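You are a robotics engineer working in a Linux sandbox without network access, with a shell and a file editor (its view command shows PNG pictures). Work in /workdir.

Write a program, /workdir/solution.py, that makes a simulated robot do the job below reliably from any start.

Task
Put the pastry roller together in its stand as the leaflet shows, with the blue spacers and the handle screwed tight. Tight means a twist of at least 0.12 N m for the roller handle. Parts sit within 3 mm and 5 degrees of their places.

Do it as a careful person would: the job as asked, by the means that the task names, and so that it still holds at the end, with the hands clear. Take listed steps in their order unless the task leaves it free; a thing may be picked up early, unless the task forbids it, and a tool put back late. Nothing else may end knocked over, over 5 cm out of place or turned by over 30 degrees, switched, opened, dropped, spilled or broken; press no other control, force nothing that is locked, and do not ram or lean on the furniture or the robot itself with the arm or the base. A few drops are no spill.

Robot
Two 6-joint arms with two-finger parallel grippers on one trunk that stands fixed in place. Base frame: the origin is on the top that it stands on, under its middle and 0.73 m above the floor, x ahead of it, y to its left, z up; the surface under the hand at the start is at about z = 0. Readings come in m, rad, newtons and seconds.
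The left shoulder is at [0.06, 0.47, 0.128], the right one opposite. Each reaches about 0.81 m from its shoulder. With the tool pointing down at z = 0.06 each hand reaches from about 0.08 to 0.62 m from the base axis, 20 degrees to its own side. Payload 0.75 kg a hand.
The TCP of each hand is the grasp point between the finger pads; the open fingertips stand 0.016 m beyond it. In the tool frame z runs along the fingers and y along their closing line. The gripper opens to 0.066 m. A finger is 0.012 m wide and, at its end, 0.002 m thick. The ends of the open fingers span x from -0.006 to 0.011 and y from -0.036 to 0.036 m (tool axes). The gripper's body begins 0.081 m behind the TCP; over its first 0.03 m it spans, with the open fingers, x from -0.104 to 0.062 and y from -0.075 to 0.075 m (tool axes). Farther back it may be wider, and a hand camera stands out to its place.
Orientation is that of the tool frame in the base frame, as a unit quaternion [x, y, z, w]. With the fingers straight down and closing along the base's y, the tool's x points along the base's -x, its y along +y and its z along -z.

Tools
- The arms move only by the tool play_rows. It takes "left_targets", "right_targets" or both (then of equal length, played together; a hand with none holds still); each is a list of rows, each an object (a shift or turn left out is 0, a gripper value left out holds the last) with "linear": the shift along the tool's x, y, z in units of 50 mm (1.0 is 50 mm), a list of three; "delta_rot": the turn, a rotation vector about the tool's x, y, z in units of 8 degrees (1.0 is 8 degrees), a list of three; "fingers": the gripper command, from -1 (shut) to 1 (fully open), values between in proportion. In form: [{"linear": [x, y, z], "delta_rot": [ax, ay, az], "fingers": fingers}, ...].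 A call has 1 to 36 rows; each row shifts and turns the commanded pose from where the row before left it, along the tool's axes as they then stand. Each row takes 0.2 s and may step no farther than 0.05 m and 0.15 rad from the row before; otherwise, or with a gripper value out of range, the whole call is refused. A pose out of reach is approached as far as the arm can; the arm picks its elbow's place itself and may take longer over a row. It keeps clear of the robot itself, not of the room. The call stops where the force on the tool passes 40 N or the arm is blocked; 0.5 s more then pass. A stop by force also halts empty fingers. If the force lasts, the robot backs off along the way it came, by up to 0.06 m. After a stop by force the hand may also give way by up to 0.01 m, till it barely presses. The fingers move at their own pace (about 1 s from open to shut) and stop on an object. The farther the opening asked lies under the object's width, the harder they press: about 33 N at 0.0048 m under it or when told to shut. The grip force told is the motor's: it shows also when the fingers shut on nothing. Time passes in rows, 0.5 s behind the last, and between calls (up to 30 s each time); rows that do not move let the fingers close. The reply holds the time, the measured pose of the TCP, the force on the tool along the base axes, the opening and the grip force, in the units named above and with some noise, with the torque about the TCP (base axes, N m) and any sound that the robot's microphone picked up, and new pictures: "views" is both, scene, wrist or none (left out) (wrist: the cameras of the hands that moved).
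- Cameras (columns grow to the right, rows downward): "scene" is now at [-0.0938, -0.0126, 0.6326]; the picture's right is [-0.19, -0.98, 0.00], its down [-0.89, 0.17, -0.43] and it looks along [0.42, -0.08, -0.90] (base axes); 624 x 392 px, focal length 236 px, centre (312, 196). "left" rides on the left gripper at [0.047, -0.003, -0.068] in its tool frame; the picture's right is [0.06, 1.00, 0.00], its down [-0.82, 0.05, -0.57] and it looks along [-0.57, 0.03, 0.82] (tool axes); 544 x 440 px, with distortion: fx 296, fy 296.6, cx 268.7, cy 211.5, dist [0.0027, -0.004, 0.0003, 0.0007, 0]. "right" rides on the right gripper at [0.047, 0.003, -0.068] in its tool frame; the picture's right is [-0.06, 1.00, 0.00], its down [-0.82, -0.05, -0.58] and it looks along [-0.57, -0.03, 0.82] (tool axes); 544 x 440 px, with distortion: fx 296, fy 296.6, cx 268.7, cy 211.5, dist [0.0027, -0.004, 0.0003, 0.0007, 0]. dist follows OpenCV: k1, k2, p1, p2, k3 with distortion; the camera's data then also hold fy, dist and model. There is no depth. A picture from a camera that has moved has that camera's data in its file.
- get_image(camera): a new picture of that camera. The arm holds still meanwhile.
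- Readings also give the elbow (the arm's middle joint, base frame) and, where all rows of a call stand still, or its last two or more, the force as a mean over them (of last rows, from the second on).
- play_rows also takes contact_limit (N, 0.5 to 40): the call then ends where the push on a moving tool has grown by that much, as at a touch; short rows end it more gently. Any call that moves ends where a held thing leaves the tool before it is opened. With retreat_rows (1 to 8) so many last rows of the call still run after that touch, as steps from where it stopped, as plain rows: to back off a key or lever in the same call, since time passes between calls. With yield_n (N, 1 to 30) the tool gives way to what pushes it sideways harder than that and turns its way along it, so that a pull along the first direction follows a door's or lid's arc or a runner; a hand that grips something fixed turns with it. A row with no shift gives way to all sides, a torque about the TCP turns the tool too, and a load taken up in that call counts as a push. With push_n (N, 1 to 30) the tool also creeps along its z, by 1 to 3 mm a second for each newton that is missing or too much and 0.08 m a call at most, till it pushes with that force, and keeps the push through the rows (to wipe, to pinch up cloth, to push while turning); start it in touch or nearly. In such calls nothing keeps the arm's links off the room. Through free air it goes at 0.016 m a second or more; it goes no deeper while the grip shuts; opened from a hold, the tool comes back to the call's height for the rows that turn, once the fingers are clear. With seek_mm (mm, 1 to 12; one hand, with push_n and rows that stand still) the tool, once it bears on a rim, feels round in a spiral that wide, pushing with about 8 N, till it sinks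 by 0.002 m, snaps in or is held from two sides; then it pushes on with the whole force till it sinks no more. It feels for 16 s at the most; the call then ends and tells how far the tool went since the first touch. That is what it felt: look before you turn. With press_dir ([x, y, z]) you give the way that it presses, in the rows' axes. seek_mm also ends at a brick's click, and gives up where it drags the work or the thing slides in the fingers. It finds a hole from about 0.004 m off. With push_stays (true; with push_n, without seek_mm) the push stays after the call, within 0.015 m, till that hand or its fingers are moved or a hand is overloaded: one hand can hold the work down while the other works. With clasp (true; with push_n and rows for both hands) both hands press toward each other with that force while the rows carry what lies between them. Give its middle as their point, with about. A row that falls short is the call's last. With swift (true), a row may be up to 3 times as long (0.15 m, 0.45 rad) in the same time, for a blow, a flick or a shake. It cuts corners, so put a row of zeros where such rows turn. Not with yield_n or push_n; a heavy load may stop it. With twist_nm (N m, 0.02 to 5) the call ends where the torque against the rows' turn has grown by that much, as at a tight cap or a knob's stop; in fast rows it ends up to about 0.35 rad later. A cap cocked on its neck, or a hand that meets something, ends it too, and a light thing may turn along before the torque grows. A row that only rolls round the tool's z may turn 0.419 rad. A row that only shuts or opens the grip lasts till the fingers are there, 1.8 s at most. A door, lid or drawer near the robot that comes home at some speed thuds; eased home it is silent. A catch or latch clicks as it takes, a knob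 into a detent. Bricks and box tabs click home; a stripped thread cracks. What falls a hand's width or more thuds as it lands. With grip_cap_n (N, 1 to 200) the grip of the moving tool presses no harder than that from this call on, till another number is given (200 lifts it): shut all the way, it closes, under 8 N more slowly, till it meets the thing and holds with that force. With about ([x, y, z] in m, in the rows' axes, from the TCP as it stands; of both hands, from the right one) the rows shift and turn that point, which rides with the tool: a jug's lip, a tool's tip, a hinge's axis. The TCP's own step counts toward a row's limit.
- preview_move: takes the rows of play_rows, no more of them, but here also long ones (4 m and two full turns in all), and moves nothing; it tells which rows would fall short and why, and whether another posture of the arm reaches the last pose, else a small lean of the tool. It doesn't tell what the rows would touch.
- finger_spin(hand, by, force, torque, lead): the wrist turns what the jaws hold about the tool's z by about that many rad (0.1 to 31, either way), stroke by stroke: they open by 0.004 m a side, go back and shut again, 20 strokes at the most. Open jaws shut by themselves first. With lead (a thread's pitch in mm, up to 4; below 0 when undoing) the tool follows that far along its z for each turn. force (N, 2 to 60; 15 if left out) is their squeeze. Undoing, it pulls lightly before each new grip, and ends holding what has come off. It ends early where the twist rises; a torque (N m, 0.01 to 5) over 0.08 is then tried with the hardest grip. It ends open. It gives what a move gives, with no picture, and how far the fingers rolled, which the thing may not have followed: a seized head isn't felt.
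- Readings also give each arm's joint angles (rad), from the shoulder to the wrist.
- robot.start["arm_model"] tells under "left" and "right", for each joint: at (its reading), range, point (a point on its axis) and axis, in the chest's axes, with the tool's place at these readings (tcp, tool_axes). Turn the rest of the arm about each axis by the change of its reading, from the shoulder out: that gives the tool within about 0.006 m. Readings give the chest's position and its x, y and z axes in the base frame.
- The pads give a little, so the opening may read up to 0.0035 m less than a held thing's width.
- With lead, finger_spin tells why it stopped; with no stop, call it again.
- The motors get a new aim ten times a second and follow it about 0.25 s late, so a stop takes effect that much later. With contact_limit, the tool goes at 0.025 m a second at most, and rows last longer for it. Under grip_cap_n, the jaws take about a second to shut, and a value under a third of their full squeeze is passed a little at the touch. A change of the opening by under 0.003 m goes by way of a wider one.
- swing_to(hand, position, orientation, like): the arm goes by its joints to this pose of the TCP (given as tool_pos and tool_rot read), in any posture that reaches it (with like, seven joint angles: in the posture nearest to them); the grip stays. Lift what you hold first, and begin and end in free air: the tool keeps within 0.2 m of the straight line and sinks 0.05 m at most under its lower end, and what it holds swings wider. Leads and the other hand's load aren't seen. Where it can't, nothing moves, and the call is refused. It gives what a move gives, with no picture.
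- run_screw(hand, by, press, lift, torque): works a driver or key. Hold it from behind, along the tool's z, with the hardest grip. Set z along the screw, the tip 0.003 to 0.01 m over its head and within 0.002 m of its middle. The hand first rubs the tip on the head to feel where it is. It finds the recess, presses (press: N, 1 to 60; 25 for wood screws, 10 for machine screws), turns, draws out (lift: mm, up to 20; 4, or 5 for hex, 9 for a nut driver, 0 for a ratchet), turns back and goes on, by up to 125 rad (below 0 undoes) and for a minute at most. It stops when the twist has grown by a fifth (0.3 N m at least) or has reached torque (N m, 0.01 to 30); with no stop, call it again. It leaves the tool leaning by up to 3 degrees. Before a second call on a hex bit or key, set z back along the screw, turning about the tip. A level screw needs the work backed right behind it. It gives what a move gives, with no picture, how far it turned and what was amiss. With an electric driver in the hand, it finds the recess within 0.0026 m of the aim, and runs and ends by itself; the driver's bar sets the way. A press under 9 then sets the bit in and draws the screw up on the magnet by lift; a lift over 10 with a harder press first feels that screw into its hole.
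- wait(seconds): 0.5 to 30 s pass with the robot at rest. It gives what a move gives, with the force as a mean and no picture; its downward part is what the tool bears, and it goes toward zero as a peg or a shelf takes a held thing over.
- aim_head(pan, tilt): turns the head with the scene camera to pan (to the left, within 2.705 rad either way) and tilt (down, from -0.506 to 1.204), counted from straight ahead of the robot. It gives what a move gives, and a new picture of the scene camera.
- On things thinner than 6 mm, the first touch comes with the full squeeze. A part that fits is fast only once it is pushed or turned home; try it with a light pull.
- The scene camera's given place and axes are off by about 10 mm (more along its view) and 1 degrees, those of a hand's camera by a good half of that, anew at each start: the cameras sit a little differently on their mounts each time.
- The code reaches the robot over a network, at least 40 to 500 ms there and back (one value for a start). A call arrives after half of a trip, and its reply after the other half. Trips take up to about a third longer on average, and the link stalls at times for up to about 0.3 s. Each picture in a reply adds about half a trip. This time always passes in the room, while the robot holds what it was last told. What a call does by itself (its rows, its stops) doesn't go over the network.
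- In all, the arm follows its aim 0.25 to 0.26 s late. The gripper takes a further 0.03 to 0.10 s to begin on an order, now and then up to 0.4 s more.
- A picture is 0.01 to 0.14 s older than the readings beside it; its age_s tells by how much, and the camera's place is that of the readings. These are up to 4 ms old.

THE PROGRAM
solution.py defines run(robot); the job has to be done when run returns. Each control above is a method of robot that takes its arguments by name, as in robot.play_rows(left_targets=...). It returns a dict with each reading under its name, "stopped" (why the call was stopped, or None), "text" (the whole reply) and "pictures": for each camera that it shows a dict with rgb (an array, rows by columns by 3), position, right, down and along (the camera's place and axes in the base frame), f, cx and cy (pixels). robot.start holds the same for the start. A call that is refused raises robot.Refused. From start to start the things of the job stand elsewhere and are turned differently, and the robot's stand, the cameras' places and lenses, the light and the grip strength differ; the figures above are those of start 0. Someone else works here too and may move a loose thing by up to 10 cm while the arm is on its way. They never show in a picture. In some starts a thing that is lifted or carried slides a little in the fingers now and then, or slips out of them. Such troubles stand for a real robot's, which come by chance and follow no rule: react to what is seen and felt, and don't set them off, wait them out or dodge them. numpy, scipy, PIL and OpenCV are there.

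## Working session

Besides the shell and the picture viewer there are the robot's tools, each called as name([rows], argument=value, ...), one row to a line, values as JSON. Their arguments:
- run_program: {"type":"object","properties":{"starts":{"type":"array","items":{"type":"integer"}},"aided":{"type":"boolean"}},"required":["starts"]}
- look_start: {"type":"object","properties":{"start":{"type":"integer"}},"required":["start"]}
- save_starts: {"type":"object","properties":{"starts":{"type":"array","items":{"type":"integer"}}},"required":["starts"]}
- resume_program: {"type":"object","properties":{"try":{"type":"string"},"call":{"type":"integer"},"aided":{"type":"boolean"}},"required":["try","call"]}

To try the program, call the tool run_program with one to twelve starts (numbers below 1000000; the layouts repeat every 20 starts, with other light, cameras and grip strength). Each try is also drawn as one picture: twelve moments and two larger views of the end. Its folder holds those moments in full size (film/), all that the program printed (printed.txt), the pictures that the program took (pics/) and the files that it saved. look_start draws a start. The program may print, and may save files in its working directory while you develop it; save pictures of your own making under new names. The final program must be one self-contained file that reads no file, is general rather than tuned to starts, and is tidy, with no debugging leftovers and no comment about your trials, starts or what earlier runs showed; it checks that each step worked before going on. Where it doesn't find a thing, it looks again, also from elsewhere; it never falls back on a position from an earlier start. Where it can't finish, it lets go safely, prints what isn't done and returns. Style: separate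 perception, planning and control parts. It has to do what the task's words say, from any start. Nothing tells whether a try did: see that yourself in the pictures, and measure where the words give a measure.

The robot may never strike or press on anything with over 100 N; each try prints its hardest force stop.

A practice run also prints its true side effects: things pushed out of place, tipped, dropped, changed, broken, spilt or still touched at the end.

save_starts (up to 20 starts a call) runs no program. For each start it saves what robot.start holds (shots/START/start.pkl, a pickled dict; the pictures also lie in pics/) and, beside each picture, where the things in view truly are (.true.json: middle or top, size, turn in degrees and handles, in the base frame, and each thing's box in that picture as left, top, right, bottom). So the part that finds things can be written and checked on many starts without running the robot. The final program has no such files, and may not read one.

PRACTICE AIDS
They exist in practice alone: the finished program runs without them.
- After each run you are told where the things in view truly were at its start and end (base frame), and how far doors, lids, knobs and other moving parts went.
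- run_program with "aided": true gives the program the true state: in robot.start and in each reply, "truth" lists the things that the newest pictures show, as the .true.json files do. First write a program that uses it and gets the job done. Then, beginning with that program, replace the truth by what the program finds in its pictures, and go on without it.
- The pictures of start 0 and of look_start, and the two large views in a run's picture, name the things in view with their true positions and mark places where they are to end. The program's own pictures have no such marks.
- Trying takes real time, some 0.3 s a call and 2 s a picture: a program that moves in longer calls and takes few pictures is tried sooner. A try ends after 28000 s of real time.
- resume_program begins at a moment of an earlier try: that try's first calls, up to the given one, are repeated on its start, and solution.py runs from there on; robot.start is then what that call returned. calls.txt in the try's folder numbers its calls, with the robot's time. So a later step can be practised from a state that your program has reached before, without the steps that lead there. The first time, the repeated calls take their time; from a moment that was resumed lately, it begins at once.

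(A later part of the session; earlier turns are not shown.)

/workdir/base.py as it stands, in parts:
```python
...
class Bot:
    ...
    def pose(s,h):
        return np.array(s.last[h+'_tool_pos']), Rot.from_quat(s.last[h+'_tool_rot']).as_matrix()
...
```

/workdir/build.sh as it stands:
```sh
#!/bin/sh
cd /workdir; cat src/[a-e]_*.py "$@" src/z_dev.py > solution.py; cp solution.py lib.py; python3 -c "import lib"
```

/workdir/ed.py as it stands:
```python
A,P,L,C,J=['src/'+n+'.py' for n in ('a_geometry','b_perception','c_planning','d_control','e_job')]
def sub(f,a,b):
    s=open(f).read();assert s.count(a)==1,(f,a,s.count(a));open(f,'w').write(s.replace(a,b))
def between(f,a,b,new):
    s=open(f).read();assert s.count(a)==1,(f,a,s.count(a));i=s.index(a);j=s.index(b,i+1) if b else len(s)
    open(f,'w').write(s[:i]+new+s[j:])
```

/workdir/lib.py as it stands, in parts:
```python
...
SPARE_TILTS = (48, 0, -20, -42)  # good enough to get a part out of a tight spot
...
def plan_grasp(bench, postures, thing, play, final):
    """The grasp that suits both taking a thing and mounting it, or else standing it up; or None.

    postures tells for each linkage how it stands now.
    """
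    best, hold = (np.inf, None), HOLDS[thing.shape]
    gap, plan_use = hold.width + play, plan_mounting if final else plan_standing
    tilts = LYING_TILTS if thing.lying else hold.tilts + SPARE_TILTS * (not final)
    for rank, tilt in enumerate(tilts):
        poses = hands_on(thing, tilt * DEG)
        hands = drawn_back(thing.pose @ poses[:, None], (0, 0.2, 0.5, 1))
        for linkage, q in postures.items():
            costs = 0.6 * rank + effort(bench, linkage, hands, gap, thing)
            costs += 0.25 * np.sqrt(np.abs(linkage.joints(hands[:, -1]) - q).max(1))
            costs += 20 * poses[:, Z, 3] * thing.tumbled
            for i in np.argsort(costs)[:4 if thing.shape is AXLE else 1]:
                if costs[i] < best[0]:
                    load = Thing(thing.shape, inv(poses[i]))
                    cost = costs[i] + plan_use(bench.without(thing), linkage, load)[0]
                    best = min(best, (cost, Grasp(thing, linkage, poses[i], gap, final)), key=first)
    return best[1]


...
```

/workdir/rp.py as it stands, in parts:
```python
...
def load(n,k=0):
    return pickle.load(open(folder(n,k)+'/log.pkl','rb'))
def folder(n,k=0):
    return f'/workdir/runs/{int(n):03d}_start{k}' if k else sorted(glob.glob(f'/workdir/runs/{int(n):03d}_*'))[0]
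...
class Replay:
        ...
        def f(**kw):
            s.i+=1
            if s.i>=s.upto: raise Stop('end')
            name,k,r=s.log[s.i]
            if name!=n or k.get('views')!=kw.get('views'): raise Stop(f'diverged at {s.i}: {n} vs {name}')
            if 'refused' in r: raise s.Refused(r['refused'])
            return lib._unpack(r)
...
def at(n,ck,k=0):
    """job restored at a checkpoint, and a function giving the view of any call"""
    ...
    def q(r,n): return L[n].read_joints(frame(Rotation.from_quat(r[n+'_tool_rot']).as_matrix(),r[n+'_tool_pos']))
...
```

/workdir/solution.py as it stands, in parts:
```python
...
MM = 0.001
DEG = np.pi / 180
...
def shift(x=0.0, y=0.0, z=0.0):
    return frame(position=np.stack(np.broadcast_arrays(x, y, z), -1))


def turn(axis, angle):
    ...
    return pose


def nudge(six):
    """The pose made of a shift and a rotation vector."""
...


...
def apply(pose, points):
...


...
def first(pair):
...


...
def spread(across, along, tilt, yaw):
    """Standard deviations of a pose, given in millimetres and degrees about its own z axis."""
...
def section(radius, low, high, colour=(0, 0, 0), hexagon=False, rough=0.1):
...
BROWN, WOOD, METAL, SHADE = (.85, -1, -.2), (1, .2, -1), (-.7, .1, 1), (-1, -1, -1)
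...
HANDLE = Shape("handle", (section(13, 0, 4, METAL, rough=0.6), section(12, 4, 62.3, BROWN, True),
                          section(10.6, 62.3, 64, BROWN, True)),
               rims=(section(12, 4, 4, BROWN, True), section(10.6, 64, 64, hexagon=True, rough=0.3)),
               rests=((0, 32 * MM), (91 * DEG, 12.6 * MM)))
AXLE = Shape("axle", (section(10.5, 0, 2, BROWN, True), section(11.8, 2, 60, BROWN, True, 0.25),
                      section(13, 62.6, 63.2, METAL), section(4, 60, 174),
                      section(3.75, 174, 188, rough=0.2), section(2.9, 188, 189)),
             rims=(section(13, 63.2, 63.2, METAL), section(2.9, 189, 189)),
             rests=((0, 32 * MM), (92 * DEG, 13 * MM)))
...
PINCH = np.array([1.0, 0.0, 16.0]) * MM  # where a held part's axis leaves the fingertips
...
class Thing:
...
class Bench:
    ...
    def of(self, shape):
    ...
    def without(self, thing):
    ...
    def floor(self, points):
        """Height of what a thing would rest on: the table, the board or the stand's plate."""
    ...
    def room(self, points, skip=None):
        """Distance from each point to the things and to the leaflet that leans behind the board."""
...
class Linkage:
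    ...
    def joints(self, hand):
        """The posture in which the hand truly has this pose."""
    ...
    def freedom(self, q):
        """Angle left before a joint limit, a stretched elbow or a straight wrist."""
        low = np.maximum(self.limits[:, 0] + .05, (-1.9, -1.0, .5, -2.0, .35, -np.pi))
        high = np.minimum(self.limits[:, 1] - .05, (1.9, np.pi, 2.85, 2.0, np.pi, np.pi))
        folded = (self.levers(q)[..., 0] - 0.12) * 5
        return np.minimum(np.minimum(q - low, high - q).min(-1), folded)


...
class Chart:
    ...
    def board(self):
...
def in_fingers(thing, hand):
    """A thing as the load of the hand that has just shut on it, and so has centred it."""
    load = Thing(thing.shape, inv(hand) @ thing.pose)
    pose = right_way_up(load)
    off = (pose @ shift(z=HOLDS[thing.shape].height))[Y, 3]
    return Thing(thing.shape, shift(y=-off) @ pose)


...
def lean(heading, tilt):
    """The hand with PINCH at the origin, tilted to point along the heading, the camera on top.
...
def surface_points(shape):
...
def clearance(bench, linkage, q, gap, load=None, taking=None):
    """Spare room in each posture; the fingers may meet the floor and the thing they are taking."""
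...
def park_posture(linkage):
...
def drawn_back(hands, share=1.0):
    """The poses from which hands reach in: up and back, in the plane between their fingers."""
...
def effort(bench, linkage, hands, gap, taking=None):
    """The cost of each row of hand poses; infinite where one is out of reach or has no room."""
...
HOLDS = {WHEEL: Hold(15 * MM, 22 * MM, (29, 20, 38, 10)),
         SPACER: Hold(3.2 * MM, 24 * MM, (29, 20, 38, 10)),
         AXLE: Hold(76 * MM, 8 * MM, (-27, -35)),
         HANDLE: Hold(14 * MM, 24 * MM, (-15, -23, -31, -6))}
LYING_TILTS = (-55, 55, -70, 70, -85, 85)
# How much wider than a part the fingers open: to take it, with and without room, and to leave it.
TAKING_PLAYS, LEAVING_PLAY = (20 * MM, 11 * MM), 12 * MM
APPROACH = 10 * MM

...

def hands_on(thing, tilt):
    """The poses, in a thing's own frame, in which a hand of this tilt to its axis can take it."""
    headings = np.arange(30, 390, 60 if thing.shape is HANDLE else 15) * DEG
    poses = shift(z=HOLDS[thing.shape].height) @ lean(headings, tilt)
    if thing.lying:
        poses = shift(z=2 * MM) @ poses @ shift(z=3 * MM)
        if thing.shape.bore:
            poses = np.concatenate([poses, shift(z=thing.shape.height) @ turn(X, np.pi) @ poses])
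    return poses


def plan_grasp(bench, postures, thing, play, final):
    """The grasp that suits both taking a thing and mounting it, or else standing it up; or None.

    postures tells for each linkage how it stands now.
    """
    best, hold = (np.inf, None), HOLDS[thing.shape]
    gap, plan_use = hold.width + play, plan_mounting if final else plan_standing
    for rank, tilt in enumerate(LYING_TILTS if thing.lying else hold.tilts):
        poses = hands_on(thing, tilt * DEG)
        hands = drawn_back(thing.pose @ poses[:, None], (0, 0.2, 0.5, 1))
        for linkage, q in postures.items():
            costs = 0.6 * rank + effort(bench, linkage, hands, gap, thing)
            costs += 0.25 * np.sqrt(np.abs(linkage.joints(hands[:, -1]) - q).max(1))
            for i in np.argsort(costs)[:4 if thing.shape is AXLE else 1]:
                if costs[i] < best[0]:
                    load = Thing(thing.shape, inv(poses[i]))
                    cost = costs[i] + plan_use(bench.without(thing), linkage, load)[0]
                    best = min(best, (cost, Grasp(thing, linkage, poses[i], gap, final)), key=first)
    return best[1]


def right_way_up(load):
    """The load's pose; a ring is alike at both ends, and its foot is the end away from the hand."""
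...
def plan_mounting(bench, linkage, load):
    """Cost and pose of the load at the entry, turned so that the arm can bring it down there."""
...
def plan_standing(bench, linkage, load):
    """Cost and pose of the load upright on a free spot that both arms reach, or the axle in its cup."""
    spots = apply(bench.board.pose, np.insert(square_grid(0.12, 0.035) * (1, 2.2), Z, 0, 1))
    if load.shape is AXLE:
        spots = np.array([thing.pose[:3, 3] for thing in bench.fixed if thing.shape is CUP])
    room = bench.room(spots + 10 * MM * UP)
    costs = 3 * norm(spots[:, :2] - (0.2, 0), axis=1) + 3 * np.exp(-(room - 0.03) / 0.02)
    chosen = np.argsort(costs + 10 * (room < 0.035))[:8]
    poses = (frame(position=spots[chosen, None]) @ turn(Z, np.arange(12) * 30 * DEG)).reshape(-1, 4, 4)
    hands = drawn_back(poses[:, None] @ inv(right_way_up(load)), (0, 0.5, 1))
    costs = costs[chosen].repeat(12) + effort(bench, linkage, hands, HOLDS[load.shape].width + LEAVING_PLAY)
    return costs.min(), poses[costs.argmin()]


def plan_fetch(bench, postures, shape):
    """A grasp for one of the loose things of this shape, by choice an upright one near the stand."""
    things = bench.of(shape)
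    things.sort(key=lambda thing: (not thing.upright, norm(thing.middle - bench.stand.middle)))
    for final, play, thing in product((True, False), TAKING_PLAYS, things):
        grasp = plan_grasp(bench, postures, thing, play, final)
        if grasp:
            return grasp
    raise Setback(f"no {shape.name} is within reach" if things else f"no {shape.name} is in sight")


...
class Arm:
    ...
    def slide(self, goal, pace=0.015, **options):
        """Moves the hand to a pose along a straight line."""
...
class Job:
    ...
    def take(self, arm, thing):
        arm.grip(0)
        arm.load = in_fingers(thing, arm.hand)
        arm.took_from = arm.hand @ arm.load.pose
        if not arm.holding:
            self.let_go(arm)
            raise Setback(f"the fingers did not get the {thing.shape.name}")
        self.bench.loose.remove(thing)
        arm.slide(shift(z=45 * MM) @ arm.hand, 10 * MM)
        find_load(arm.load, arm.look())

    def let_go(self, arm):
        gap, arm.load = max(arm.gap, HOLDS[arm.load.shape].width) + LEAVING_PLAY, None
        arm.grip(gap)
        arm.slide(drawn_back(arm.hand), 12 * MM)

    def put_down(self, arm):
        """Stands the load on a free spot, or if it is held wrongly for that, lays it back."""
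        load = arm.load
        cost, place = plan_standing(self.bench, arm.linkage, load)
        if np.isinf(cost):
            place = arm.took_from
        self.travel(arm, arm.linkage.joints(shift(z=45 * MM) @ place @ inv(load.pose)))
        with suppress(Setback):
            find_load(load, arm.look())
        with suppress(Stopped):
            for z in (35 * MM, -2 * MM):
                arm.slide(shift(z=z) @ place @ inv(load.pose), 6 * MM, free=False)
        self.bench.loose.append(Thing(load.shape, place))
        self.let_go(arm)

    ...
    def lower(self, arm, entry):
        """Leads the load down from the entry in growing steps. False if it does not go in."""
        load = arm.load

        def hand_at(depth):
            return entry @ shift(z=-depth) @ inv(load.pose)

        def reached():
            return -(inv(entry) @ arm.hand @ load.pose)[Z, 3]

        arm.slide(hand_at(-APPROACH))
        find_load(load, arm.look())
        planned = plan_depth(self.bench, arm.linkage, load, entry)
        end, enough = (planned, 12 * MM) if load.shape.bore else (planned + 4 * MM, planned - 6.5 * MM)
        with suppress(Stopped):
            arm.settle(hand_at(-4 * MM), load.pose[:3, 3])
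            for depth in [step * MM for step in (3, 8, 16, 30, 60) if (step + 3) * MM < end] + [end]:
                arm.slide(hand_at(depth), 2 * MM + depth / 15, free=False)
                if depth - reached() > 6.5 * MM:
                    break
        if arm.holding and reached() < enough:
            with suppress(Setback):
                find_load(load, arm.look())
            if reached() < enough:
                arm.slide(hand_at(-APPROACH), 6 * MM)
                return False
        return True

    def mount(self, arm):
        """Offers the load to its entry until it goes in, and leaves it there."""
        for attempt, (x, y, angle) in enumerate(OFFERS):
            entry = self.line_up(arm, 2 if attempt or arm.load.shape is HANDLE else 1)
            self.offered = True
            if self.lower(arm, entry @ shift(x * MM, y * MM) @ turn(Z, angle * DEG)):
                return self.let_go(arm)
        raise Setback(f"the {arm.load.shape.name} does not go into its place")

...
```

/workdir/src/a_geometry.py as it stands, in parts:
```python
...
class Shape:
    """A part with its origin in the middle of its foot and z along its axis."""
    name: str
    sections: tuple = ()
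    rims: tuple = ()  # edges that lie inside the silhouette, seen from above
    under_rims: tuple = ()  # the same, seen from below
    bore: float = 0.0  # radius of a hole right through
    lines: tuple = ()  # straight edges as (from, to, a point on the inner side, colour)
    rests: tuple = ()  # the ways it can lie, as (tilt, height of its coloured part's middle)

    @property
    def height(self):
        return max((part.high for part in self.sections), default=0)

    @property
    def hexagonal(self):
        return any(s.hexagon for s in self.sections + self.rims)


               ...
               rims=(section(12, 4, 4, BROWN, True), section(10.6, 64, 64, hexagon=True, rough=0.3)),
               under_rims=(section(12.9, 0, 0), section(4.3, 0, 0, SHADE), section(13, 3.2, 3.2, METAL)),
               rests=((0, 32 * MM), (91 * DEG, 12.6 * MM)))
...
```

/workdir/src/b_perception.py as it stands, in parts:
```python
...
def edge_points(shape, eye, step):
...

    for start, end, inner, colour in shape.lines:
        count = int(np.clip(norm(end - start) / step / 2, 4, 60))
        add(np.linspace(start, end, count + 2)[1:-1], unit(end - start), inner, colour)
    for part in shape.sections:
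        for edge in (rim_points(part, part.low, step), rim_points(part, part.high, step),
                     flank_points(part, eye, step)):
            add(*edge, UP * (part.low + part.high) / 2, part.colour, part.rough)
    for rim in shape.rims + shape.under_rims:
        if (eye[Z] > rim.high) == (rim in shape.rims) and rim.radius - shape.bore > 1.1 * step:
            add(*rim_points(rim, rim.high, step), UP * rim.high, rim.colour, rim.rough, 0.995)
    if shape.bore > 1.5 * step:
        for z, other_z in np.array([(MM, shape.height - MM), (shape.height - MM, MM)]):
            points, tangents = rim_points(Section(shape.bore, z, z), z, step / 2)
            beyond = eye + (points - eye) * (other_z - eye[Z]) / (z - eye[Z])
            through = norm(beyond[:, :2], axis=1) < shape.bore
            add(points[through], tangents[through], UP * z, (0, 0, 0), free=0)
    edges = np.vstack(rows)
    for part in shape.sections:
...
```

View /workdir/v/m.png

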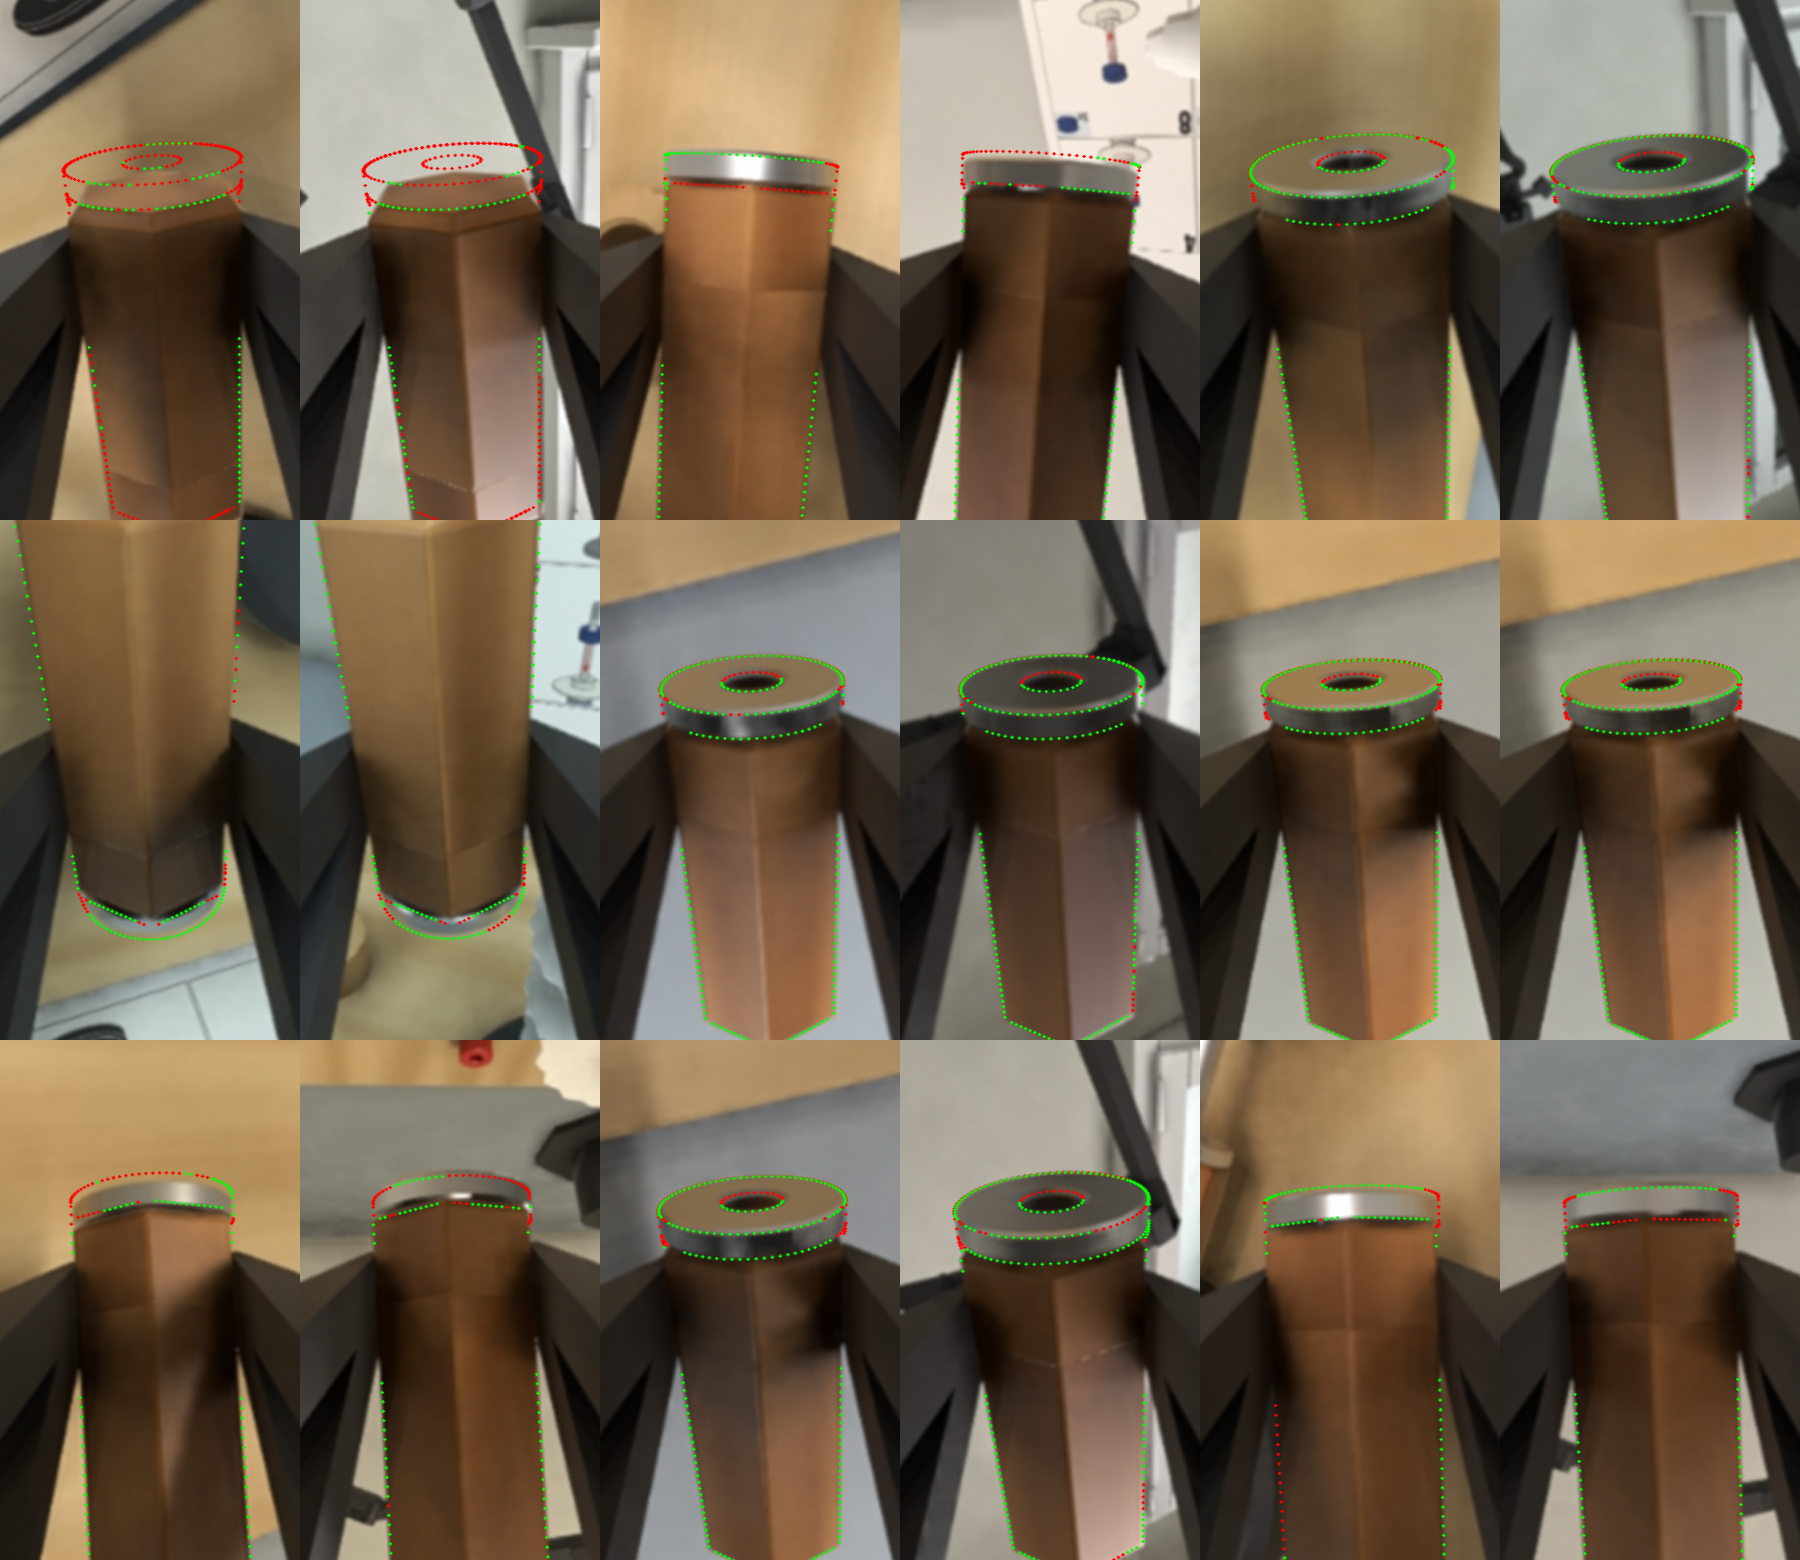

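```bash
cd /workdir && cat > /tmp/e.py <<'E'
from ed import *
sub(A,'section(4.3, 0, 0, SHADE)','section(3.6, 0, 0, SHADE)')
sub(A,'the same, seen from below','the same, seen from the side or from below')
sub(P,'''    for rim in shape.rims + shape.under_rims:
        if (eye[Z] > rim.high) == (rim in shape.rims) and rim.radius - shape.bore > 1.1 * step:
''','''    rims = tuple(rim for rim in shape.rims if eye[Z] > rim.high)
    for rim in rims + (shape.under_rims if eye[Z] < shape.height / 2 else ()):
        if rim.radius - shape.bore > 1.1 * step:
''')
E
PYTHONPATH=. python3 /tmp/e.py && ./build.sh; cp final_v1.py solution.py; export OMP_NUM_THREADS=1; python3 o46.py; grep "stock handle" runs/026_start199/dbg.txt | tail -8
cat > o47.py <<'E'
import os;os.environ['DEVPRINT']=''
from rp import *
n,s=26,199
ck=max(int(f.split('_')[-1][:-4]) for f in glob.glob(folder(n,s)+'/ck_*') if int(f.split('_')[-1][:-4])<400)
job,view,log=at(n,ck,s);b=job.bench;t=b.of(HANDLE)[0];print(t.pose,b.board.pose[:3,3])
lk=job.arms[1].linkage
for tilt in (-45,45,-55,55,-70,70,-85,85):
  for out in (0,12,24,36):
    poses=shift(z=out*MM)@hands_on(t,tilt*DEG);hands=drawn_back(t.pose@poses[:,None],(0,.2,.5,1));q=lk.joints(hands)
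    for i in range(6):
        if hands[i,0,2,2]<-.4:
            ld=Thing(HANDLE,inv(poses[i]))
            print(tilt,out,i,q[i,0],'free %.2f'%lk.freedom(q[i]).min(),clearance(b,lk,q[i],35*MM,taking=t)*1000,'stand %.1f mount %.1f'%(plan_standing(b.without(t),lk,ld)[0],plan_mounting(b.without(t),lk,ld)[0]))
E
python3 o47.py
```

```text
23 77 -70.0  | 0.53 0.9 0.8 -4.3 0.7 -1.2 | 0.56 1.3 0.9 -4.2 1.1 -2.0 | 0.63 1.7 1.1 -4.4 1.0 -1.8 | 0.53 1.8 1.1 -4.3 1.2 -2.3
23 83 -85.0  | 0.61 2.9 2.1 0.7 2.0 -0.9 | 0.64 2.8 2.0 0.7 2.0 -0.9 | 0.70 2.8 2.0 0.7 1.9 -0.8 | 0.65 2.7 2.0 0.7 1.9 -0.8
23 87 -55.0  | 0.77 -0.1 0.0 -2.2 -0.4 0.3 | 0.51 -1.7 -0.9 -2.7 -0.9 0.9 | 0.69 -2.2 -1.0 -2.7 -1.1 1.6 | 0.52 0.8 0.4 -2.7 -0.7 0.8
24 125 -85.0 BAD | 0.35 -0.0 -0.0 0.0 0.0 0.0BAD | 0.40 -0.0 -0.0 0.0 0.0 0.0BAD | 0.38 -0.0 -0.0 0.0 0.0 0.0 | 0.46 2.8 1.2 -0.2 -1.4 2.0
24 125 -70.0  | 0.52 1.2 0.6 -3.0 0.6 -1.4 | 0.56 0.5 0.2 -3.1 -0.5 0.2 | 0.61 0.3 0.1 -2.9 -0.4 0.1 | 0.61 0.5 0.2 -3.0 -0.3 0.1
24 133 -85.0  | 0.66 2.9 1.7 1.9 0.5 -0.8 | 0.70 2.3 1.3 2.0 0.4 -0.4 | 0.72 2.3 1.3 2.0 0.4 -0.4 | 0.71 2.6 1.4 1.9 0.3 -0.7
24 137 85.0  | 0.73 -3.2 -1.8 -6.7 0.4 0.3 | 0.82 -3.0 -1.6 -6.8 -0.6 1.3 | 0.84 -3.0 -1.6 -6.8 -0.4 1.2 | 0.77 -3.1 -1.6 -6.8 -0.4 1.2
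25 159 -85.0  | 0.65 -0.7 -0.4 3.3 0.1 -1.4 | 0.76 -1.4 -0.7 3.5 0.2 -1.5 | 0.78 -1.3 -0.8 3.5 0.0 -1.6 | 0.75 -1.4 -0.7 3.5 0.2 -1.5
26 179 -85.0  | 0.74 -0.5 -0.4 2.2 -0.6 -0.4
26 179 -55.0  | 0.71 -3.6 -2.0 -0.3 0.3 -0.1 | 0.67 -3.7 -2.1 -0.4 -0.2 1.0 | 0.59 -4.5 -2.8 -0.2 -0.4 1.0 | 0.54 -4.3 -2.5 -0.2 -0.0 0.7
26 219 -85.0  | 0.72 -1.4 -1.0 1.8 -0.2 -1.4 | 0.71 -1.3 -0.9 0.6 1.1 -3.3 | 0.60 -0.5 -0.4 -2.2 2.1 -4.6 | 0.72 -0.0 -0.1 -2.4 2.2 -5.1
26 219 -55.0  | 0.52 -1.2 -0.9 -0.3 3.2 -7.4 | 0.68 -0.7 -0.7 -0.3 3.1 -7.3 | 0.60 -1.0 -0.8 -0.3 3.1 -7.2 | 0.61 -1.3 -1.0 -0.5 2.7 -6.4
[397] stock handle [  99.67 -191.31   11.64] 90.49 1.48
[404] stock handle [  99.53 -191.08   11.98] 90.96 0.06
[407] stock handle [  99.65 -189.64   14.26] 90.73 0.31
[425] stock handle [  99.95 -190.81   11.48] 90.30 3.13
[432] stock handle [  99.66 -190.9    12.21] 90.93 0.10
[435] stock handle [  99.93 -191.53   13.94] 91.17 -0.09
[453] stock handle [  99.79 -191.09   11.91] 91.10 -0.12
[459] stock handle [  99.67 -190.95   11.89] 90.93 0.11
[[ 0.02 -0.05 -1.    0.13]
 [-0.   -1.    0.05 -0.19]
 [-1.   -0.   -0.02  0.01]
 [ 0.    0.    0.    1.  ]] [ 0.3  -0.04  0.01]
-45 0 2 [ 2.05  0.18  2.55 -1.24  1.03  0.16] free -0.36 [-12.37  -2.85  11.44  35.24] stand 1.5 mount 0.8
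-45 0 3 [ 1.84  0.44  2.03 -0.64  1.46 -1.16] free -0.01 [-12.29  -2.76  11.54   6.17] stand 1.5 mount 0.8
-45 12 2 [ 2.1   0.19  2.53 -1.2   1.05  0.16] free -0.40 [-12.61  -3.09  11.19  34.99] stand 1.4 mount 0.7
-45 12 3 [ 1.87  0.45  2.02 -0.62  1.48 -1.14] free -0.04 [-12.54  -3.01  11.29   2.98] stand 1.4 mount 0.7
-45 24 2 [ 2.14  0.2   2.5  -1.17  1.07  0.15] free -0.43 [-12.86  -3.34  10.95  34.75] stand 1.4 mount 0.7
-45 24 3 [ 1.9   0.46  2.   -0.6   1.49 -1.13] free -0.07 [-12.78  -3.25  11.05   3.25] stand 1.4 mount 0.7
-45 36 2 [ 2.17  0.22  2.48 -1.13  1.09  0.15] free -0.46 [-13.1   -3.58  10.7   34.5 ] stand 1.4 mount 0.6
-45 36 3 [ 1.93  0.47  1.98 -0.57  1.51 -1.12] free -0.09 [-13.03  -3.5   10.8    6.94] stand 1.4 mount 0.6
45 0 0 [ 1.83  0.44  2.03 -0.64  1.46  1.98] free -0.00 [-0.46  9.07 20.68  6.1 ] stand 1.5 mount 0.8
45 0 5 [ 2.04  0.16  2.56 -1.24  1.03 -3.  ] free -0.35 [-0.63  8.89 23.17 21.49] stand 1.5 mount 0.8
45 12 0 [ 1.86  0.45  2.01 -0.62  1.48  1.99] free -0.03 [-0.71  8.83 22.08  2.48] stand 1.4 mount 0.8
45 12 5 [ 2.09  0.17  2.54 -1.2   1.05 -3.  ] free -0.39 [-0.88  8.65 22.93 23.82] stand 1.4 mount 0.8
45 24 0 [ 1.89  0.46  1.99 -0.6   1.5   2.  ] free -0.06 [-0.95  8.58 17.8   2.34] stand 1.4 mount 0.7
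45 24 5 [ 2.13  0.19  2.51 -1.16  1.07 -3.  ] free -0.42 [-1.12  8.4  22.68 27.17] stand 1.4 mount 0.7
45 36 0 [ 1.92  0.47  1.97 -0.58  1.52  2.01] free -0.08 [-1.2   8.34 15.95  2.15] stand 1.4 mount 0.7
45 36 5 [ 2.17  0.2   2.49 -1.13  1.09 -3.  ] free -0.46 [-1.37  8.15 22.44 31.46] stand 1.4 mount 0.7
-55 0 2 [ 1.97  0.03  2.63 -1.3   0.84  0.09] free -0.30 [ 2.11 11.63 25.92 28.38] stand 2.0 mount 0.9
-55 0 3 [ 1.76  0.39  2.01 -0.53  1.42 -1.26] free 0.06 [ 2.14  3.59 -3.6  -5.5 ] stand 2.0 mount 0.9
-55 12 2 [ 2.02  0.05  2.61 -1.26  0.87  0.09] free -0.34 [ 1.87 11.39 25.67 33.07] stand 1.5 mount 0.8
-55 12 3 [ 1.79  0.4   2.   -0.51  1.44 -1.24] free 0.03 [1.9  4.54 1.45 1.91] stand 1.5 mount 0.8
-55 24 2 [ 2.07  0.06  2.59 -1.22  0.89  0.09] free -0.38 [ 1.62 11.14 25.42 38.57] stand 1.4 mount 0.7
-55 24 3 [ 1.82  0.41  1.98 -0.49  1.45 -1.23] free 0.01 [ 1.65  8.73  8.71 -0.29] stand 1.4 mount 0.7
-55 36 2 [ 2.11  0.08  2.57 -1.18  0.91  0.1 ] free -0.42 [ 1.38 10.9  25.18 44.81] stand 1.4 mount 0.7
-55 36 3 [ 1.85  0.42  1.97 -0.47  1.47 -1.21] free -0.02 [ 1.41 10.94 15.27 -2.42] stand 1.4 mount 0.7
55 0 0 [ 1.75  0.39  2.01 -0.53  1.43  1.87] free 0.07 [ 0.31  3.17 -4.56 -6.82] stand inf mount 0.9
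55 0 5 [ 1.95  0.02  2.63 -1.29  0.84 -3.07] free -0.29 [ 0.29  9.81 24.09 20.32] stand inf mount 0.9
55 12 0 [ 1.78  0.4   1.99 -0.51  1.44  1.89] free 0.04 [0.07 3.65 0.1  0.61] stand 1.8 mount 0.9
55 12 5 [ 2.    0.03  2.61 -1.25  0.86 -3.07] free -0.33 [ 0.04  9.56 23.84 19.83] stand 1.8 mount 0.9
55 24 0 [ 1.81  0.41  1.98 -0.49  1.46  1.91] free 0.02 [-0.18  7.48  7.48 -0.25] stand 1.5 mount 0.8
55 24 5 [ 2.05  0.05  2.59 -1.21  0.88 -3.07] free -0.37 [-0.2   9.32 23.6  20.44] stand 1.5 mount 0.8
55 36 0 [ 1.84  0.42  1.96 -0.47  1.47  1.92] free -0.01 [-0.42  9.11 13.82 -2.94] stand 1.4 mount 0.8
55 36 5 [ 2.1   0.06  2.57 -1.17  0.91 -3.06] free -0.41 [-0.45  9.07 23.35 22.13] stand 1.4 mount 0.8
-70 0 2 [ 1.76 -0.15  2.71 -1.32  0.51 -0.12] free -0.13 [ 2.43 11.95 17.93 16.35] stand inf mount 1.0
-70 0 3 [ 1.63  0.35  1.98 -0.35  1.39 -1.42] free 0.18 [  2.46   4.84  -6.71 -22.29] stand inf mount 1.0
-70 12 2 [ 1.82 -0.14  2.7  -1.29  0.54 -0.1 ] free -0.19 [ 2.18 11.7  21.3  18.54] stand inf mount 0.9
-70 12 3 [ 1.66  0.35  1.98 -0.33  1.4  -1.4 ] free 0.16 [  2.21   1.45  -7.22 -25.21] stand inf mount 0.9
-70 24 2 [ 1.88 -0.13  2.69 -1.25  0.57 -0.08] free -0.24 [ 1.94 11.46 25.33 21.8 ] stand 2.2 mount 0.8
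-70 24 3 [ 1.69  0.36  1.97 -0.31  1.41 -1.38] free 0.13 [  1.97   0.81 -11.08 -26.75] stand 2.2 mount 0.8
-70 36 2 [ 1.94 -0.11  2.67 -1.22  0.6  -0.06] free -0.29 [ 1.69 11.21 25.49 26.04] stand 1.6 mount 0.8
-70 36 3 [ 1.72  0.36  1.96 -0.29  1.42 -1.36] free 0.10 [  1.72  -2.84 -10.92 -28.01] stand 1.6 mount 0.8
70 0 0 [ 1.62  0.35  1.98 -0.35  1.39  1.71] free 0.19 [  1.33   4.42  -6.53 -21.29] stand inf mount 1.0
70 0 5 [ 1.73 -0.16  2.71 -1.31  0.49  2.99] free -0.11 [ 1.3  10.83 18.11 15.76] stand inf mount 1.0
70 12 0 [ 1.65  0.35  1.97 -0.33  1.4   1.73] free 0.17 [  1.09   1.51  -7.8  -25.84] stand inf mount 1.0
70 12 5 [ 1.8  -0.15  2.7  -1.27  0.53  3.01] free -0.17 [ 1.06 10.58 21.2  17.8 ] stand inf mount 1.0
70 24 0 [ 1.68  0.36  1.96 -0.31  1.41  1.75] free 0.14 [  0.84   0.55 -10.98 -25.61] stand inf mount 0.9
70 24 5 [ 1.86 -0.14  2.69 -1.24  0.56  3.03] free -0.22 [ 0.81 10.34 24.62 20.9 ] stand inf mount 0.9
70 36 0 [ 1.71  0.36  1.96 -0.29  1.42  1.78] free 0.11 [  0.6   -2.86 -11.42 -29.21] stand inf mount 0.9
70 36 5 [ 1.92 -0.12  2.67 -1.21  0.59  3.06] free -0.28 [ 0.57 10.09 24.37 22.69] stand inf mount 0.9
-85 0 2 [ 1.45 -0.24  2.73 -0.58  0.15 -1.12] free -0.20 [ 2.97  9.97 13.31 15.74] stand inf mount 1.2
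-85 0 3 [ 1.48  0.33  1.96 -0.15  1.38 -1.59] free 0.32 [  3.    12.54  13.05 -10.62] stand inf mount 1.2
-85 12 2 [ 1.52 -0.24  2.73 -0.75  0.17 -0.88] free -0.18 [ 2.73  9.99 14.2  15.16] stand inf mount 1.1
-85 12 3 [ 1.52  0.33  1.96 -0.14  1.38 -1.56] free 0.29 [  2.76  12.29   2.62 -21.61] stand inf mount 1.1
-85 24 2 [ 1.59 -0.24  2.73 -0.87  0.2  -0.71] free -0.15 [ 2.48 10.6  15.87 15.4 ] stand inf mount 1.1
-85 24 3 [ 1.55  0.33  1.96 -0.12  1.39 -1.54] free 0.26 [  2.51   7.74  -6.63 -28.92] stand inf mount 1.1
-85 36 2 [ 1.66 -0.23  2.73 -0.95  0.23 -0.57] free -0.12 [ 2.24 11.76 17.21 16.78] stand inf mount 1.1
-85 36 3 [ 1.58  0.33  1.96 -0.11  1.39 -1.51] free 0.23 [  2.27  -0.17 -13.28 -23.52] stand inf mount 1.1
85 0 0 [ 1.47  0.33  1.95 -0.16  1.39  1.55] free 0.33 [ 2.66 12.2  14.81 -8.74] stand inf mount 1.2
85 0 5 [ 1.42 -0.24  2.73 -0.45  0.15  1.88] free -0.20 [ 2.63 11.12 14.33 15.69] stand inf mount 1.2
85 12 0 [ 1.51  0.33  1.95 -0.14  1.39  1.57] free 0.30 [  2.42  11.95   4.25 -19.92] stand inf mount 1.2
85 12 5 [ 1.5  -0.24  2.73 -0.65  0.17  2.13] free -0.18 [ 2.39 10.94 14.93 15.15] stand inf mount 1.2
85 24 0 [ 1.54  0.33  1.95 -0.12  1.39  1.59] free 0.27 [  2.17   9.16  -5.28 -28.49] stand inf mount 1.1
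85 24 5 [ 1.57 -0.24  2.73 -0.79  0.19  2.33] free -0.16 [ 2.14 11.34 16.35 15.2 ] stand inf mount 1.1
85 36 0 [ 1.57  0.34  1.95 -0.11  1.39  1.62] free 0.24 [  1.93   0.92 -12.53 -25.12] stand inf mount 1.1
85 36 5 [ 1.64 -0.24  2.73 -0.88  0.22  2.48] free -0.13 [ 1.9  11.42 17.68 16.39] stand inf mount 1.1
```

```bash
cd /workdir && cat > /tmp/e.py <<'E'
from ed import *
sub(A,'the same, seen from the side or from below','the same, seen from below')
sub(P,'if eye[Z] < shape.height / 2 else ()','if eye[Z] < -0.1 * norm(eye) else ()')
sub(A,'(-1.9, -1.0, .5','(-2.4, -1.0, .5')
sub(A,'(1.9, np.pi, 2.85','(2.4, np.pi, 2.85')
sub(P,'''    load = Thing(thing.shape, inv(hand) @ thing.pose)
    pose = right_way_up(load)
    off = (pose @ shift(z=HOLDS[thing.shape].height))[Y, 3]
    return Thing(thing.shape, shift(y=-off) @ pose)
''','''    pose = right_way_up(Thing(thing.shape, inv(hand) @ thing.pose))
    pinched = pose @ shift(z=apply(inv(pose), PINCH[None])[0, Z])
    return Thing(thing.shape, shift(y=-pinched[Y, 3]) @ pose)
''')
sub(L,'LYING_TILTS = (-55, 55, -70, 70, -85, 85)','LYING_TILTS = np.array([55, -55, 70, -70, 85, -85])')
between(L,'def hands_on(','def plan_grasp(','''def hands_on(thing, tilt, final):
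    """The poses, in a thing's own frame, in which a hand of this tilt to its axis can take it."""
    headings = np.arange(30, 390, 60 if thing.shape is HANDLE else 15) * DEG
    poses = shift(z=HOLDS[thing.shape].height) @ lean(headings, tilt)
    if thing.tumbled:
        poses = np.concatenate([shift(z=out * MM) @ poses @ shift(z=6 * MM) for out in (4, 30, 60)])
    elif thing.lying:
        poses = shift(z=2 * MM) @ poses @ shift(z=3 * MM)
        if thing.shape.bore:
            poses = np.concatenate([poses, shift(z=thing.shape.height) @ turn(X, np.pi) @ poses])
        elif not final:
            poses = np.concatenate([shift(z=out * MM) @ poses for out in (8, 16, 26)])
    return poses


''')
sub(L,'''    tilts = LYING_TILTS if thing.lying else hold.tilts + SPARE_TILTS * (not final)
''','''    tilts = np.sign(hold.tilts[0]) * LYING_TILTS if thing.lying else hold.tilts + SPARE_TILTS * (not final)
''')
sub(L,'hands_on(thing, tilt * DEG)','hands_on(thing, tilt * DEG, final)')
sub(L,'[:4 if thing.shape is AXLE else 1]','[:4 if thing.shape is AXLE or thing.lying else 1]')
sub(L,'''    """A grasp for one of the loose things of this shape, by choice an upright one near the stand."""
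''','''    """A grasp for one of the loose things of this shape, by choice an upright one near the stand.

    Parts are best mounted as they are taken, but a lying handle is best stood up first.
    """
''')
sub(L,'''    for final, play, thing in product((True, False), TAKING_PLAYS, things):
        grasp = plan_grasp(bench, postures, thing, play, final)
''','''    for best_way, play, thing in product((True, False), TAKING_PLAYS, things):
        grasp = plan_grasp(bench, postures, thing, play, final=best_way != (shape is HANDLE and thing.lying))
''')
sub(L,'''    costs = costs[chosen].repeat(12) + effort(bench, linkage, hands, HOLDS[load.shape].width + LEAVING_PLAY)
''','''    costs = costs[chosen].repeat(12) + effort(bench, linkage, hands, HOLDS[load.shape].width + WIDE_PLAY)
''')
sub(L,'''# How much wider than a part the fingers open: to take it, with and without room, and to leave it.
TAKING_PLAYS, LEAVING_PLAY = (20 * MM, 11 * MM), 12 * MM
''','''# How much wider than a part the fingers open: where there is room, where there is not, and at the stand.
WIDE_PLAY, NARROW_PLAY, MOUNTING_PLAY = 20 * MM, 11 * MM, 12 * MM
''')
sub(L,'product((True, False), TAKING_PLAYS, things)','product((True, False), (WIDE_PLAY, NARROW_PLAY), things)')
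sub(L,'LEAVING_PLAY','MOUNTING_PLAY')
sub(J,'''    def let_go(self, arm):
        gap, arm.load = max(arm.gap, HOLDS[arm.load.shape].width) + LEAVING_PLAY, None
''','''    def let_go(self, arm, play):
        gap, arm.load = max(arm.gap, HOLDS[arm.load.shape].width) + play, None
''')
sub(J,'''            self.let_go(arm)
            raise''','''            self.let_go(arm, NARROW_PLAY)
            raise''')
sub(J,'''        self.let_go(arm)

''','''        self.let_go(arm, WIDE_PLAY if np.isfinite(cost) else NARROW_PLAY)

''')
sub(J,'return self.let_go(arm)','return self.let_go(arm, MOUNTING_PLAY)')
sub(J,'arm.slide(hand_at(-APPROACH), 6 * MM)','arm.slide(hand_at(-2.5 * APPROACH), 6 * MM)')
sub(J,'for z in (35 * MM, -2 * MM):','for z in (35 * MM, -3 * MM):')
E
PYTHONPATH=. python3 /tmp/e.py && ./build.sh; cp final_v1.py solution.py; export OMP_NUM_THREADS=1; python3 o46.py; cat > o48.py <<'E'
"""lying handle anywhere: which plans exist"""
import os;os.environ['DEVPRINT']=''
from rp import *
import time,collections
from multiprocessing import Pool
n,s=26,199
ck=max(int(f.split('_')[-1][:-4]) for f in glob.glob(folder(n,s)+'/ck_*') if int(f.split('_')[-1][:-4])<400)
job,view,log=at(n,ck,s);b=job.bench;t=b.of(HANDLE)[0];p0=t.pose
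post={a.linkage:park_posture(a.linkage) for a in job.arms}
def one(k):
    r=np.random.default_rng(k)
    if k<24: t.pose=shift(*r.normal(0,.006,2),r.normal(0,.001))@p0@nudge(r.normal(0,1,6)*spread(0,0,.7,3))
    else:
        while True:
            c=np.r_[r.uniform(.08,.46),r.uniform(-.45,.35),0];c[2]=b.floor(c)+.012
            t.pose=shift(*c)@turn(Z,r.uniform(0,6.28))@turn(Y,91*DEG)@shift(z=-.032)
            if b.room(apply(t.pose,surface_points(HANDLE)),t).min()>.003: break
    t0=time.time()
    try: g=plan_fetch(b,post,HANDLE)
    except Setback: return k,'NONE',t.middle*1000,t.pose[:2,2]
    return k,'direct' if g.final else 'stand',round(np.arctan2(g.pose[Z,X],-g.pose[Z,Z])/DEG),round(g.gap*1000),round(apply(g.pose,PINCH[None])[0,2]*1000),g.linkage.joints(g.hand),round(time.time()-t0,1)
with Pool(4) as p: R=p.map(one,range(224))
for r in R:
    if r[0]<24 or r[1]=='NONE': print(*r)
print(collections.Counter(r[1] for r in R[24:]))
E
python3 o48.py
```

```text
23 77 -70.0  | 0.75 0.9 0.5 -4.7 0.2 -0.6 | 0.66 0.5 0.7 -4.2 0.8 -1.0 | 0.68 0.4 0.6 -4.2 0.6 -0.6 | 0.58 1.7 1.1 -5.0 0.5 -0.6
23 83 -85.0  | 0.61 2.9 2.1 0.7 2.0 -0.9 | 0.64 2.8 2.0 0.7 2.0 -0.9 | 0.70 2.8 2.0 0.7 1.9 -0.8 | 0.65 2.7 2.0 0.7 1.9 -0.8
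23 87 -55.0  | 0.77 -0.1 0.0 -2.2 -0.4 0.3 | 0.51 -1.7 -0.9 -2.7 -0.9 0.9 | 0.69 -2.2 -1.0 -2.7 -1.1 1.6 | 0.52 0.8 0.4 -2.7 -0.7 0.8
24 125 -85.0 BAD | 0.35 -0.0 -0.0 0.0 0.0 0.0BAD | 0.40 -0.0 -0.0 0.0 0.0 0.0BAD | 0.38 -0.0 -0.0 0.0 0.0 0.0 | 0.46 2.8 1.2 -0.2 -1.4 2.0
24 125 -70.0  | 0.74 0.3 0.1 -2.8 0.2 -0.7 | 0.69 1.7 0.9 -3.6 -0.3 -0.0 | 0.63 2.2 1.2 -3.8 -0.1 -0.5 | 0.72 1.9 1.1 -3.7 -0.2 -0.3
24 133 -85.0  | 0.66 2.9 1.7 1.9 0.5 -0.8 | 0.70 2.3 1.3 2.0 0.4 -0.4 | 0.72 2.3 1.3 2.0 0.4 -0.4 | 0.71 2.6 1.4 1.9 0.3 -0.7
24 137 85.0  | 0.73 -3.2 -1.8 -6.7 0.4 0.3 | 0.82 -3.0 -1.6 -6.8 -0.6 1.3 | 0.84 -3.0 -1.6 -6.8 -0.4 1.2 | 0.77 -3.1 -1.6 -6.8 -0.4 1.2
25 159 -85.0  | 0.65 -0.7 -0.4 3.3 0.1 -1.4 | 0.76 -1.4 -0.7 3.5 0.2 -1.5 | 0.78 -1.3 -0.8 3.5 0.0 -1.6 | 0.75 -1.4 -0.7 3.5 0.2 -1.5
26 179 -85.0  | 0.74 -0.5 -0.4 2.2 -0.6 -0.4
26 179 -55.0  | 0.72 -2.2 -1.2 -1.1 -0.2 0.9 | 0.72 -3.8 -2.1 -0.4 -0.1 0.9 | 0.66 -4.8 -2.6 -0.1 -0.3 1.2 | 0.68 -2.7 -1.6 -1.0 -0.6 1.7
26 219 -85.0  | 0.72 -1.4 -1.0 1.8 -0.2 -1.4 | 0.71 -1.3 -0.9 0.6 1.1 -3.3 | 0.60 -0.5 -0.4 -2.2 2.1 -4.6 | 0.72 -0.0 -0.1 -2.4 2.2 -5.1
26 219 -55.0  | 0.69 -0.8 -0.8 -1.0 2.6 -6.3 | 0.81 -1.2 -0.9 -0.4 2.8 -6.6 | 0.69 -1.4 -1.0 -0.3 2.9 -6.9 | 0.65 -1.3 -1.0 -0.3 2.9 -6.9
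0 stand -55 44 22 [ 1.78  0.38  2.02 -0.52  1.41 -1.21] 2.1
1 stand -55 44 22 [ 1.98  0.05  2.6  -1.26  0.86  0.05] 1.8
2 stand -55 35 30 [ 1.81  0.41  2.   -0.51  1.45 -1.24] 3.6
3 stand -55 44 22 [ 1.77  0.32  2.11 -0.55  1.35 -1.22] 2.5
4 stand -55 44 22 [ 1.81  0.35  2.06 -0.53  1.37 -1.18] 3.1
5 stand -55 44 22 [ 2.02  0.02  2.62 -1.2   0.86  0.02] 2.9
6 NONE [ 105.95 -180.22    8.98] [-1.    0.06]
7 stand -55 35 22 [ 1.79  0.4   2.01 -0.53  1.42 -1.22] 3.1
8 stand -55 35 22 [ 2.05  0.04  2.61 -1.18  0.89  0.02] 3.1
9 stand -55 35 22 [ 1.8   0.4   2.   -0.51  1.42 -1.22] 2.7
10 stand -55 35 22 [ 1.8   0.41  1.99 -0.5   1.46 -1.24] 3.4
11 stand -55 44 22 [ 1.97  0.06  2.57 -1.21  0.86 -0.01] 2.5
12 stand -55 44 22 [ 1.98  0.04  2.61 -1.28  0.84  0.08] 2.5
13 stand -55 44 22 [ 1.76  0.34  2.09 -0.53  1.38 -1.22] 2.2
14 stand -55 35 22 [ 1.98  0.04  2.61 -1.22  0.86  0.  ] 3.4
15 stand -55 44 22 [ 1.82  0.37  2.04 -0.52  1.41 -1.2 ] 1.3
16 stand -55 44 22 [ 1.79  0.37  2.03 -0.52  1.39 -1.2 ] 3.2
17 stand -55 35 40 [ 1.81  0.4   1.99 -0.5   1.43 -1.24] 4.1
18 stand -55 44 22 [ 2.    0.03  2.59 -1.15  0.88 -0.07] 2.7
19 stand -55 44 22 [ 1.99  0.05  2.57 -1.21  0.86  0.01] 2.7
20 stand -55 44 22 [ 1.79  0.38  2.01 -0.52  1.4  -1.23] 3.2
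21 stand -55 35 22 [ 1.97  0.05  2.61 -1.31  0.83  0.1 ] 3.1
22 stand -55 35 22 [ 1.81  0.39  2.03 -0.5   1.42 -1.2 ] 2.1
23 stand -55 44 22 [ 1.98  0.05  2.59 -1.22  0.86  0.  ] 1.9
32 NONE [140.89   7.78  21.  ] [-0.72  0.7 ]
35 NONE [ 439.79 -372.57   21.  ] [1.   0.01]
45 NONE [388.44 -41.82  21.  ] [ 0.18 -0.98]
50 NONE [104.71  -5.54  12.  ] [-0.82  0.58]
52 NONE [313.99   9.38  37.  ] [-0.99 -0.12]
64 NONE [438.53 -31.33  21.  ] [0.92 0.4 ]
74 NONE [419.86 -33.42  21.  ] [-0.45 -0.89]
75 NONE [ 161.05 -327.5    21.  ] [-0.51 -0.86]
83 NONE [ 200.24 -414.32   21.  ] [-0.69 -0.72]
102 NONE [140.8   18.75  21.  ] [ 0.45 -0.9 ]
107 NONE [237.93 341.66  12.  ] [0.5  0.87]
110 NONE [433.59 -40.05  21.  ] [-0.24 -0.97]
140 NONE [333.7   47.08  21.  ] [-0.27 -0.96]
158 NONE [211.86 341.69  12.  ] [0.62 0.79]
167 NONE [123.95  69.6   12.  ] [-0.89 -0.45]
176 NONE [ 425.34 -331.54   21.  ] [ 0.91 -0.42]
186 NONE [287.96  57.8   21.  ] [ 0.69 -0.72]
196 NONE [ 415.18 -116.36   21.  ] [-0.15 -0.99]
206 NONE [ 407.56 -139.25   21.  ] [ 1.   -0.02]
209 NONE [188.32  17.07  21.  ] [-0.39 -0.92]
215 NONE [ 426.16 -413.24   21.  ] [ 1.   -0.04]
Counter({'stand': 147, 'direct': 32, 'NONE': 21})
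```

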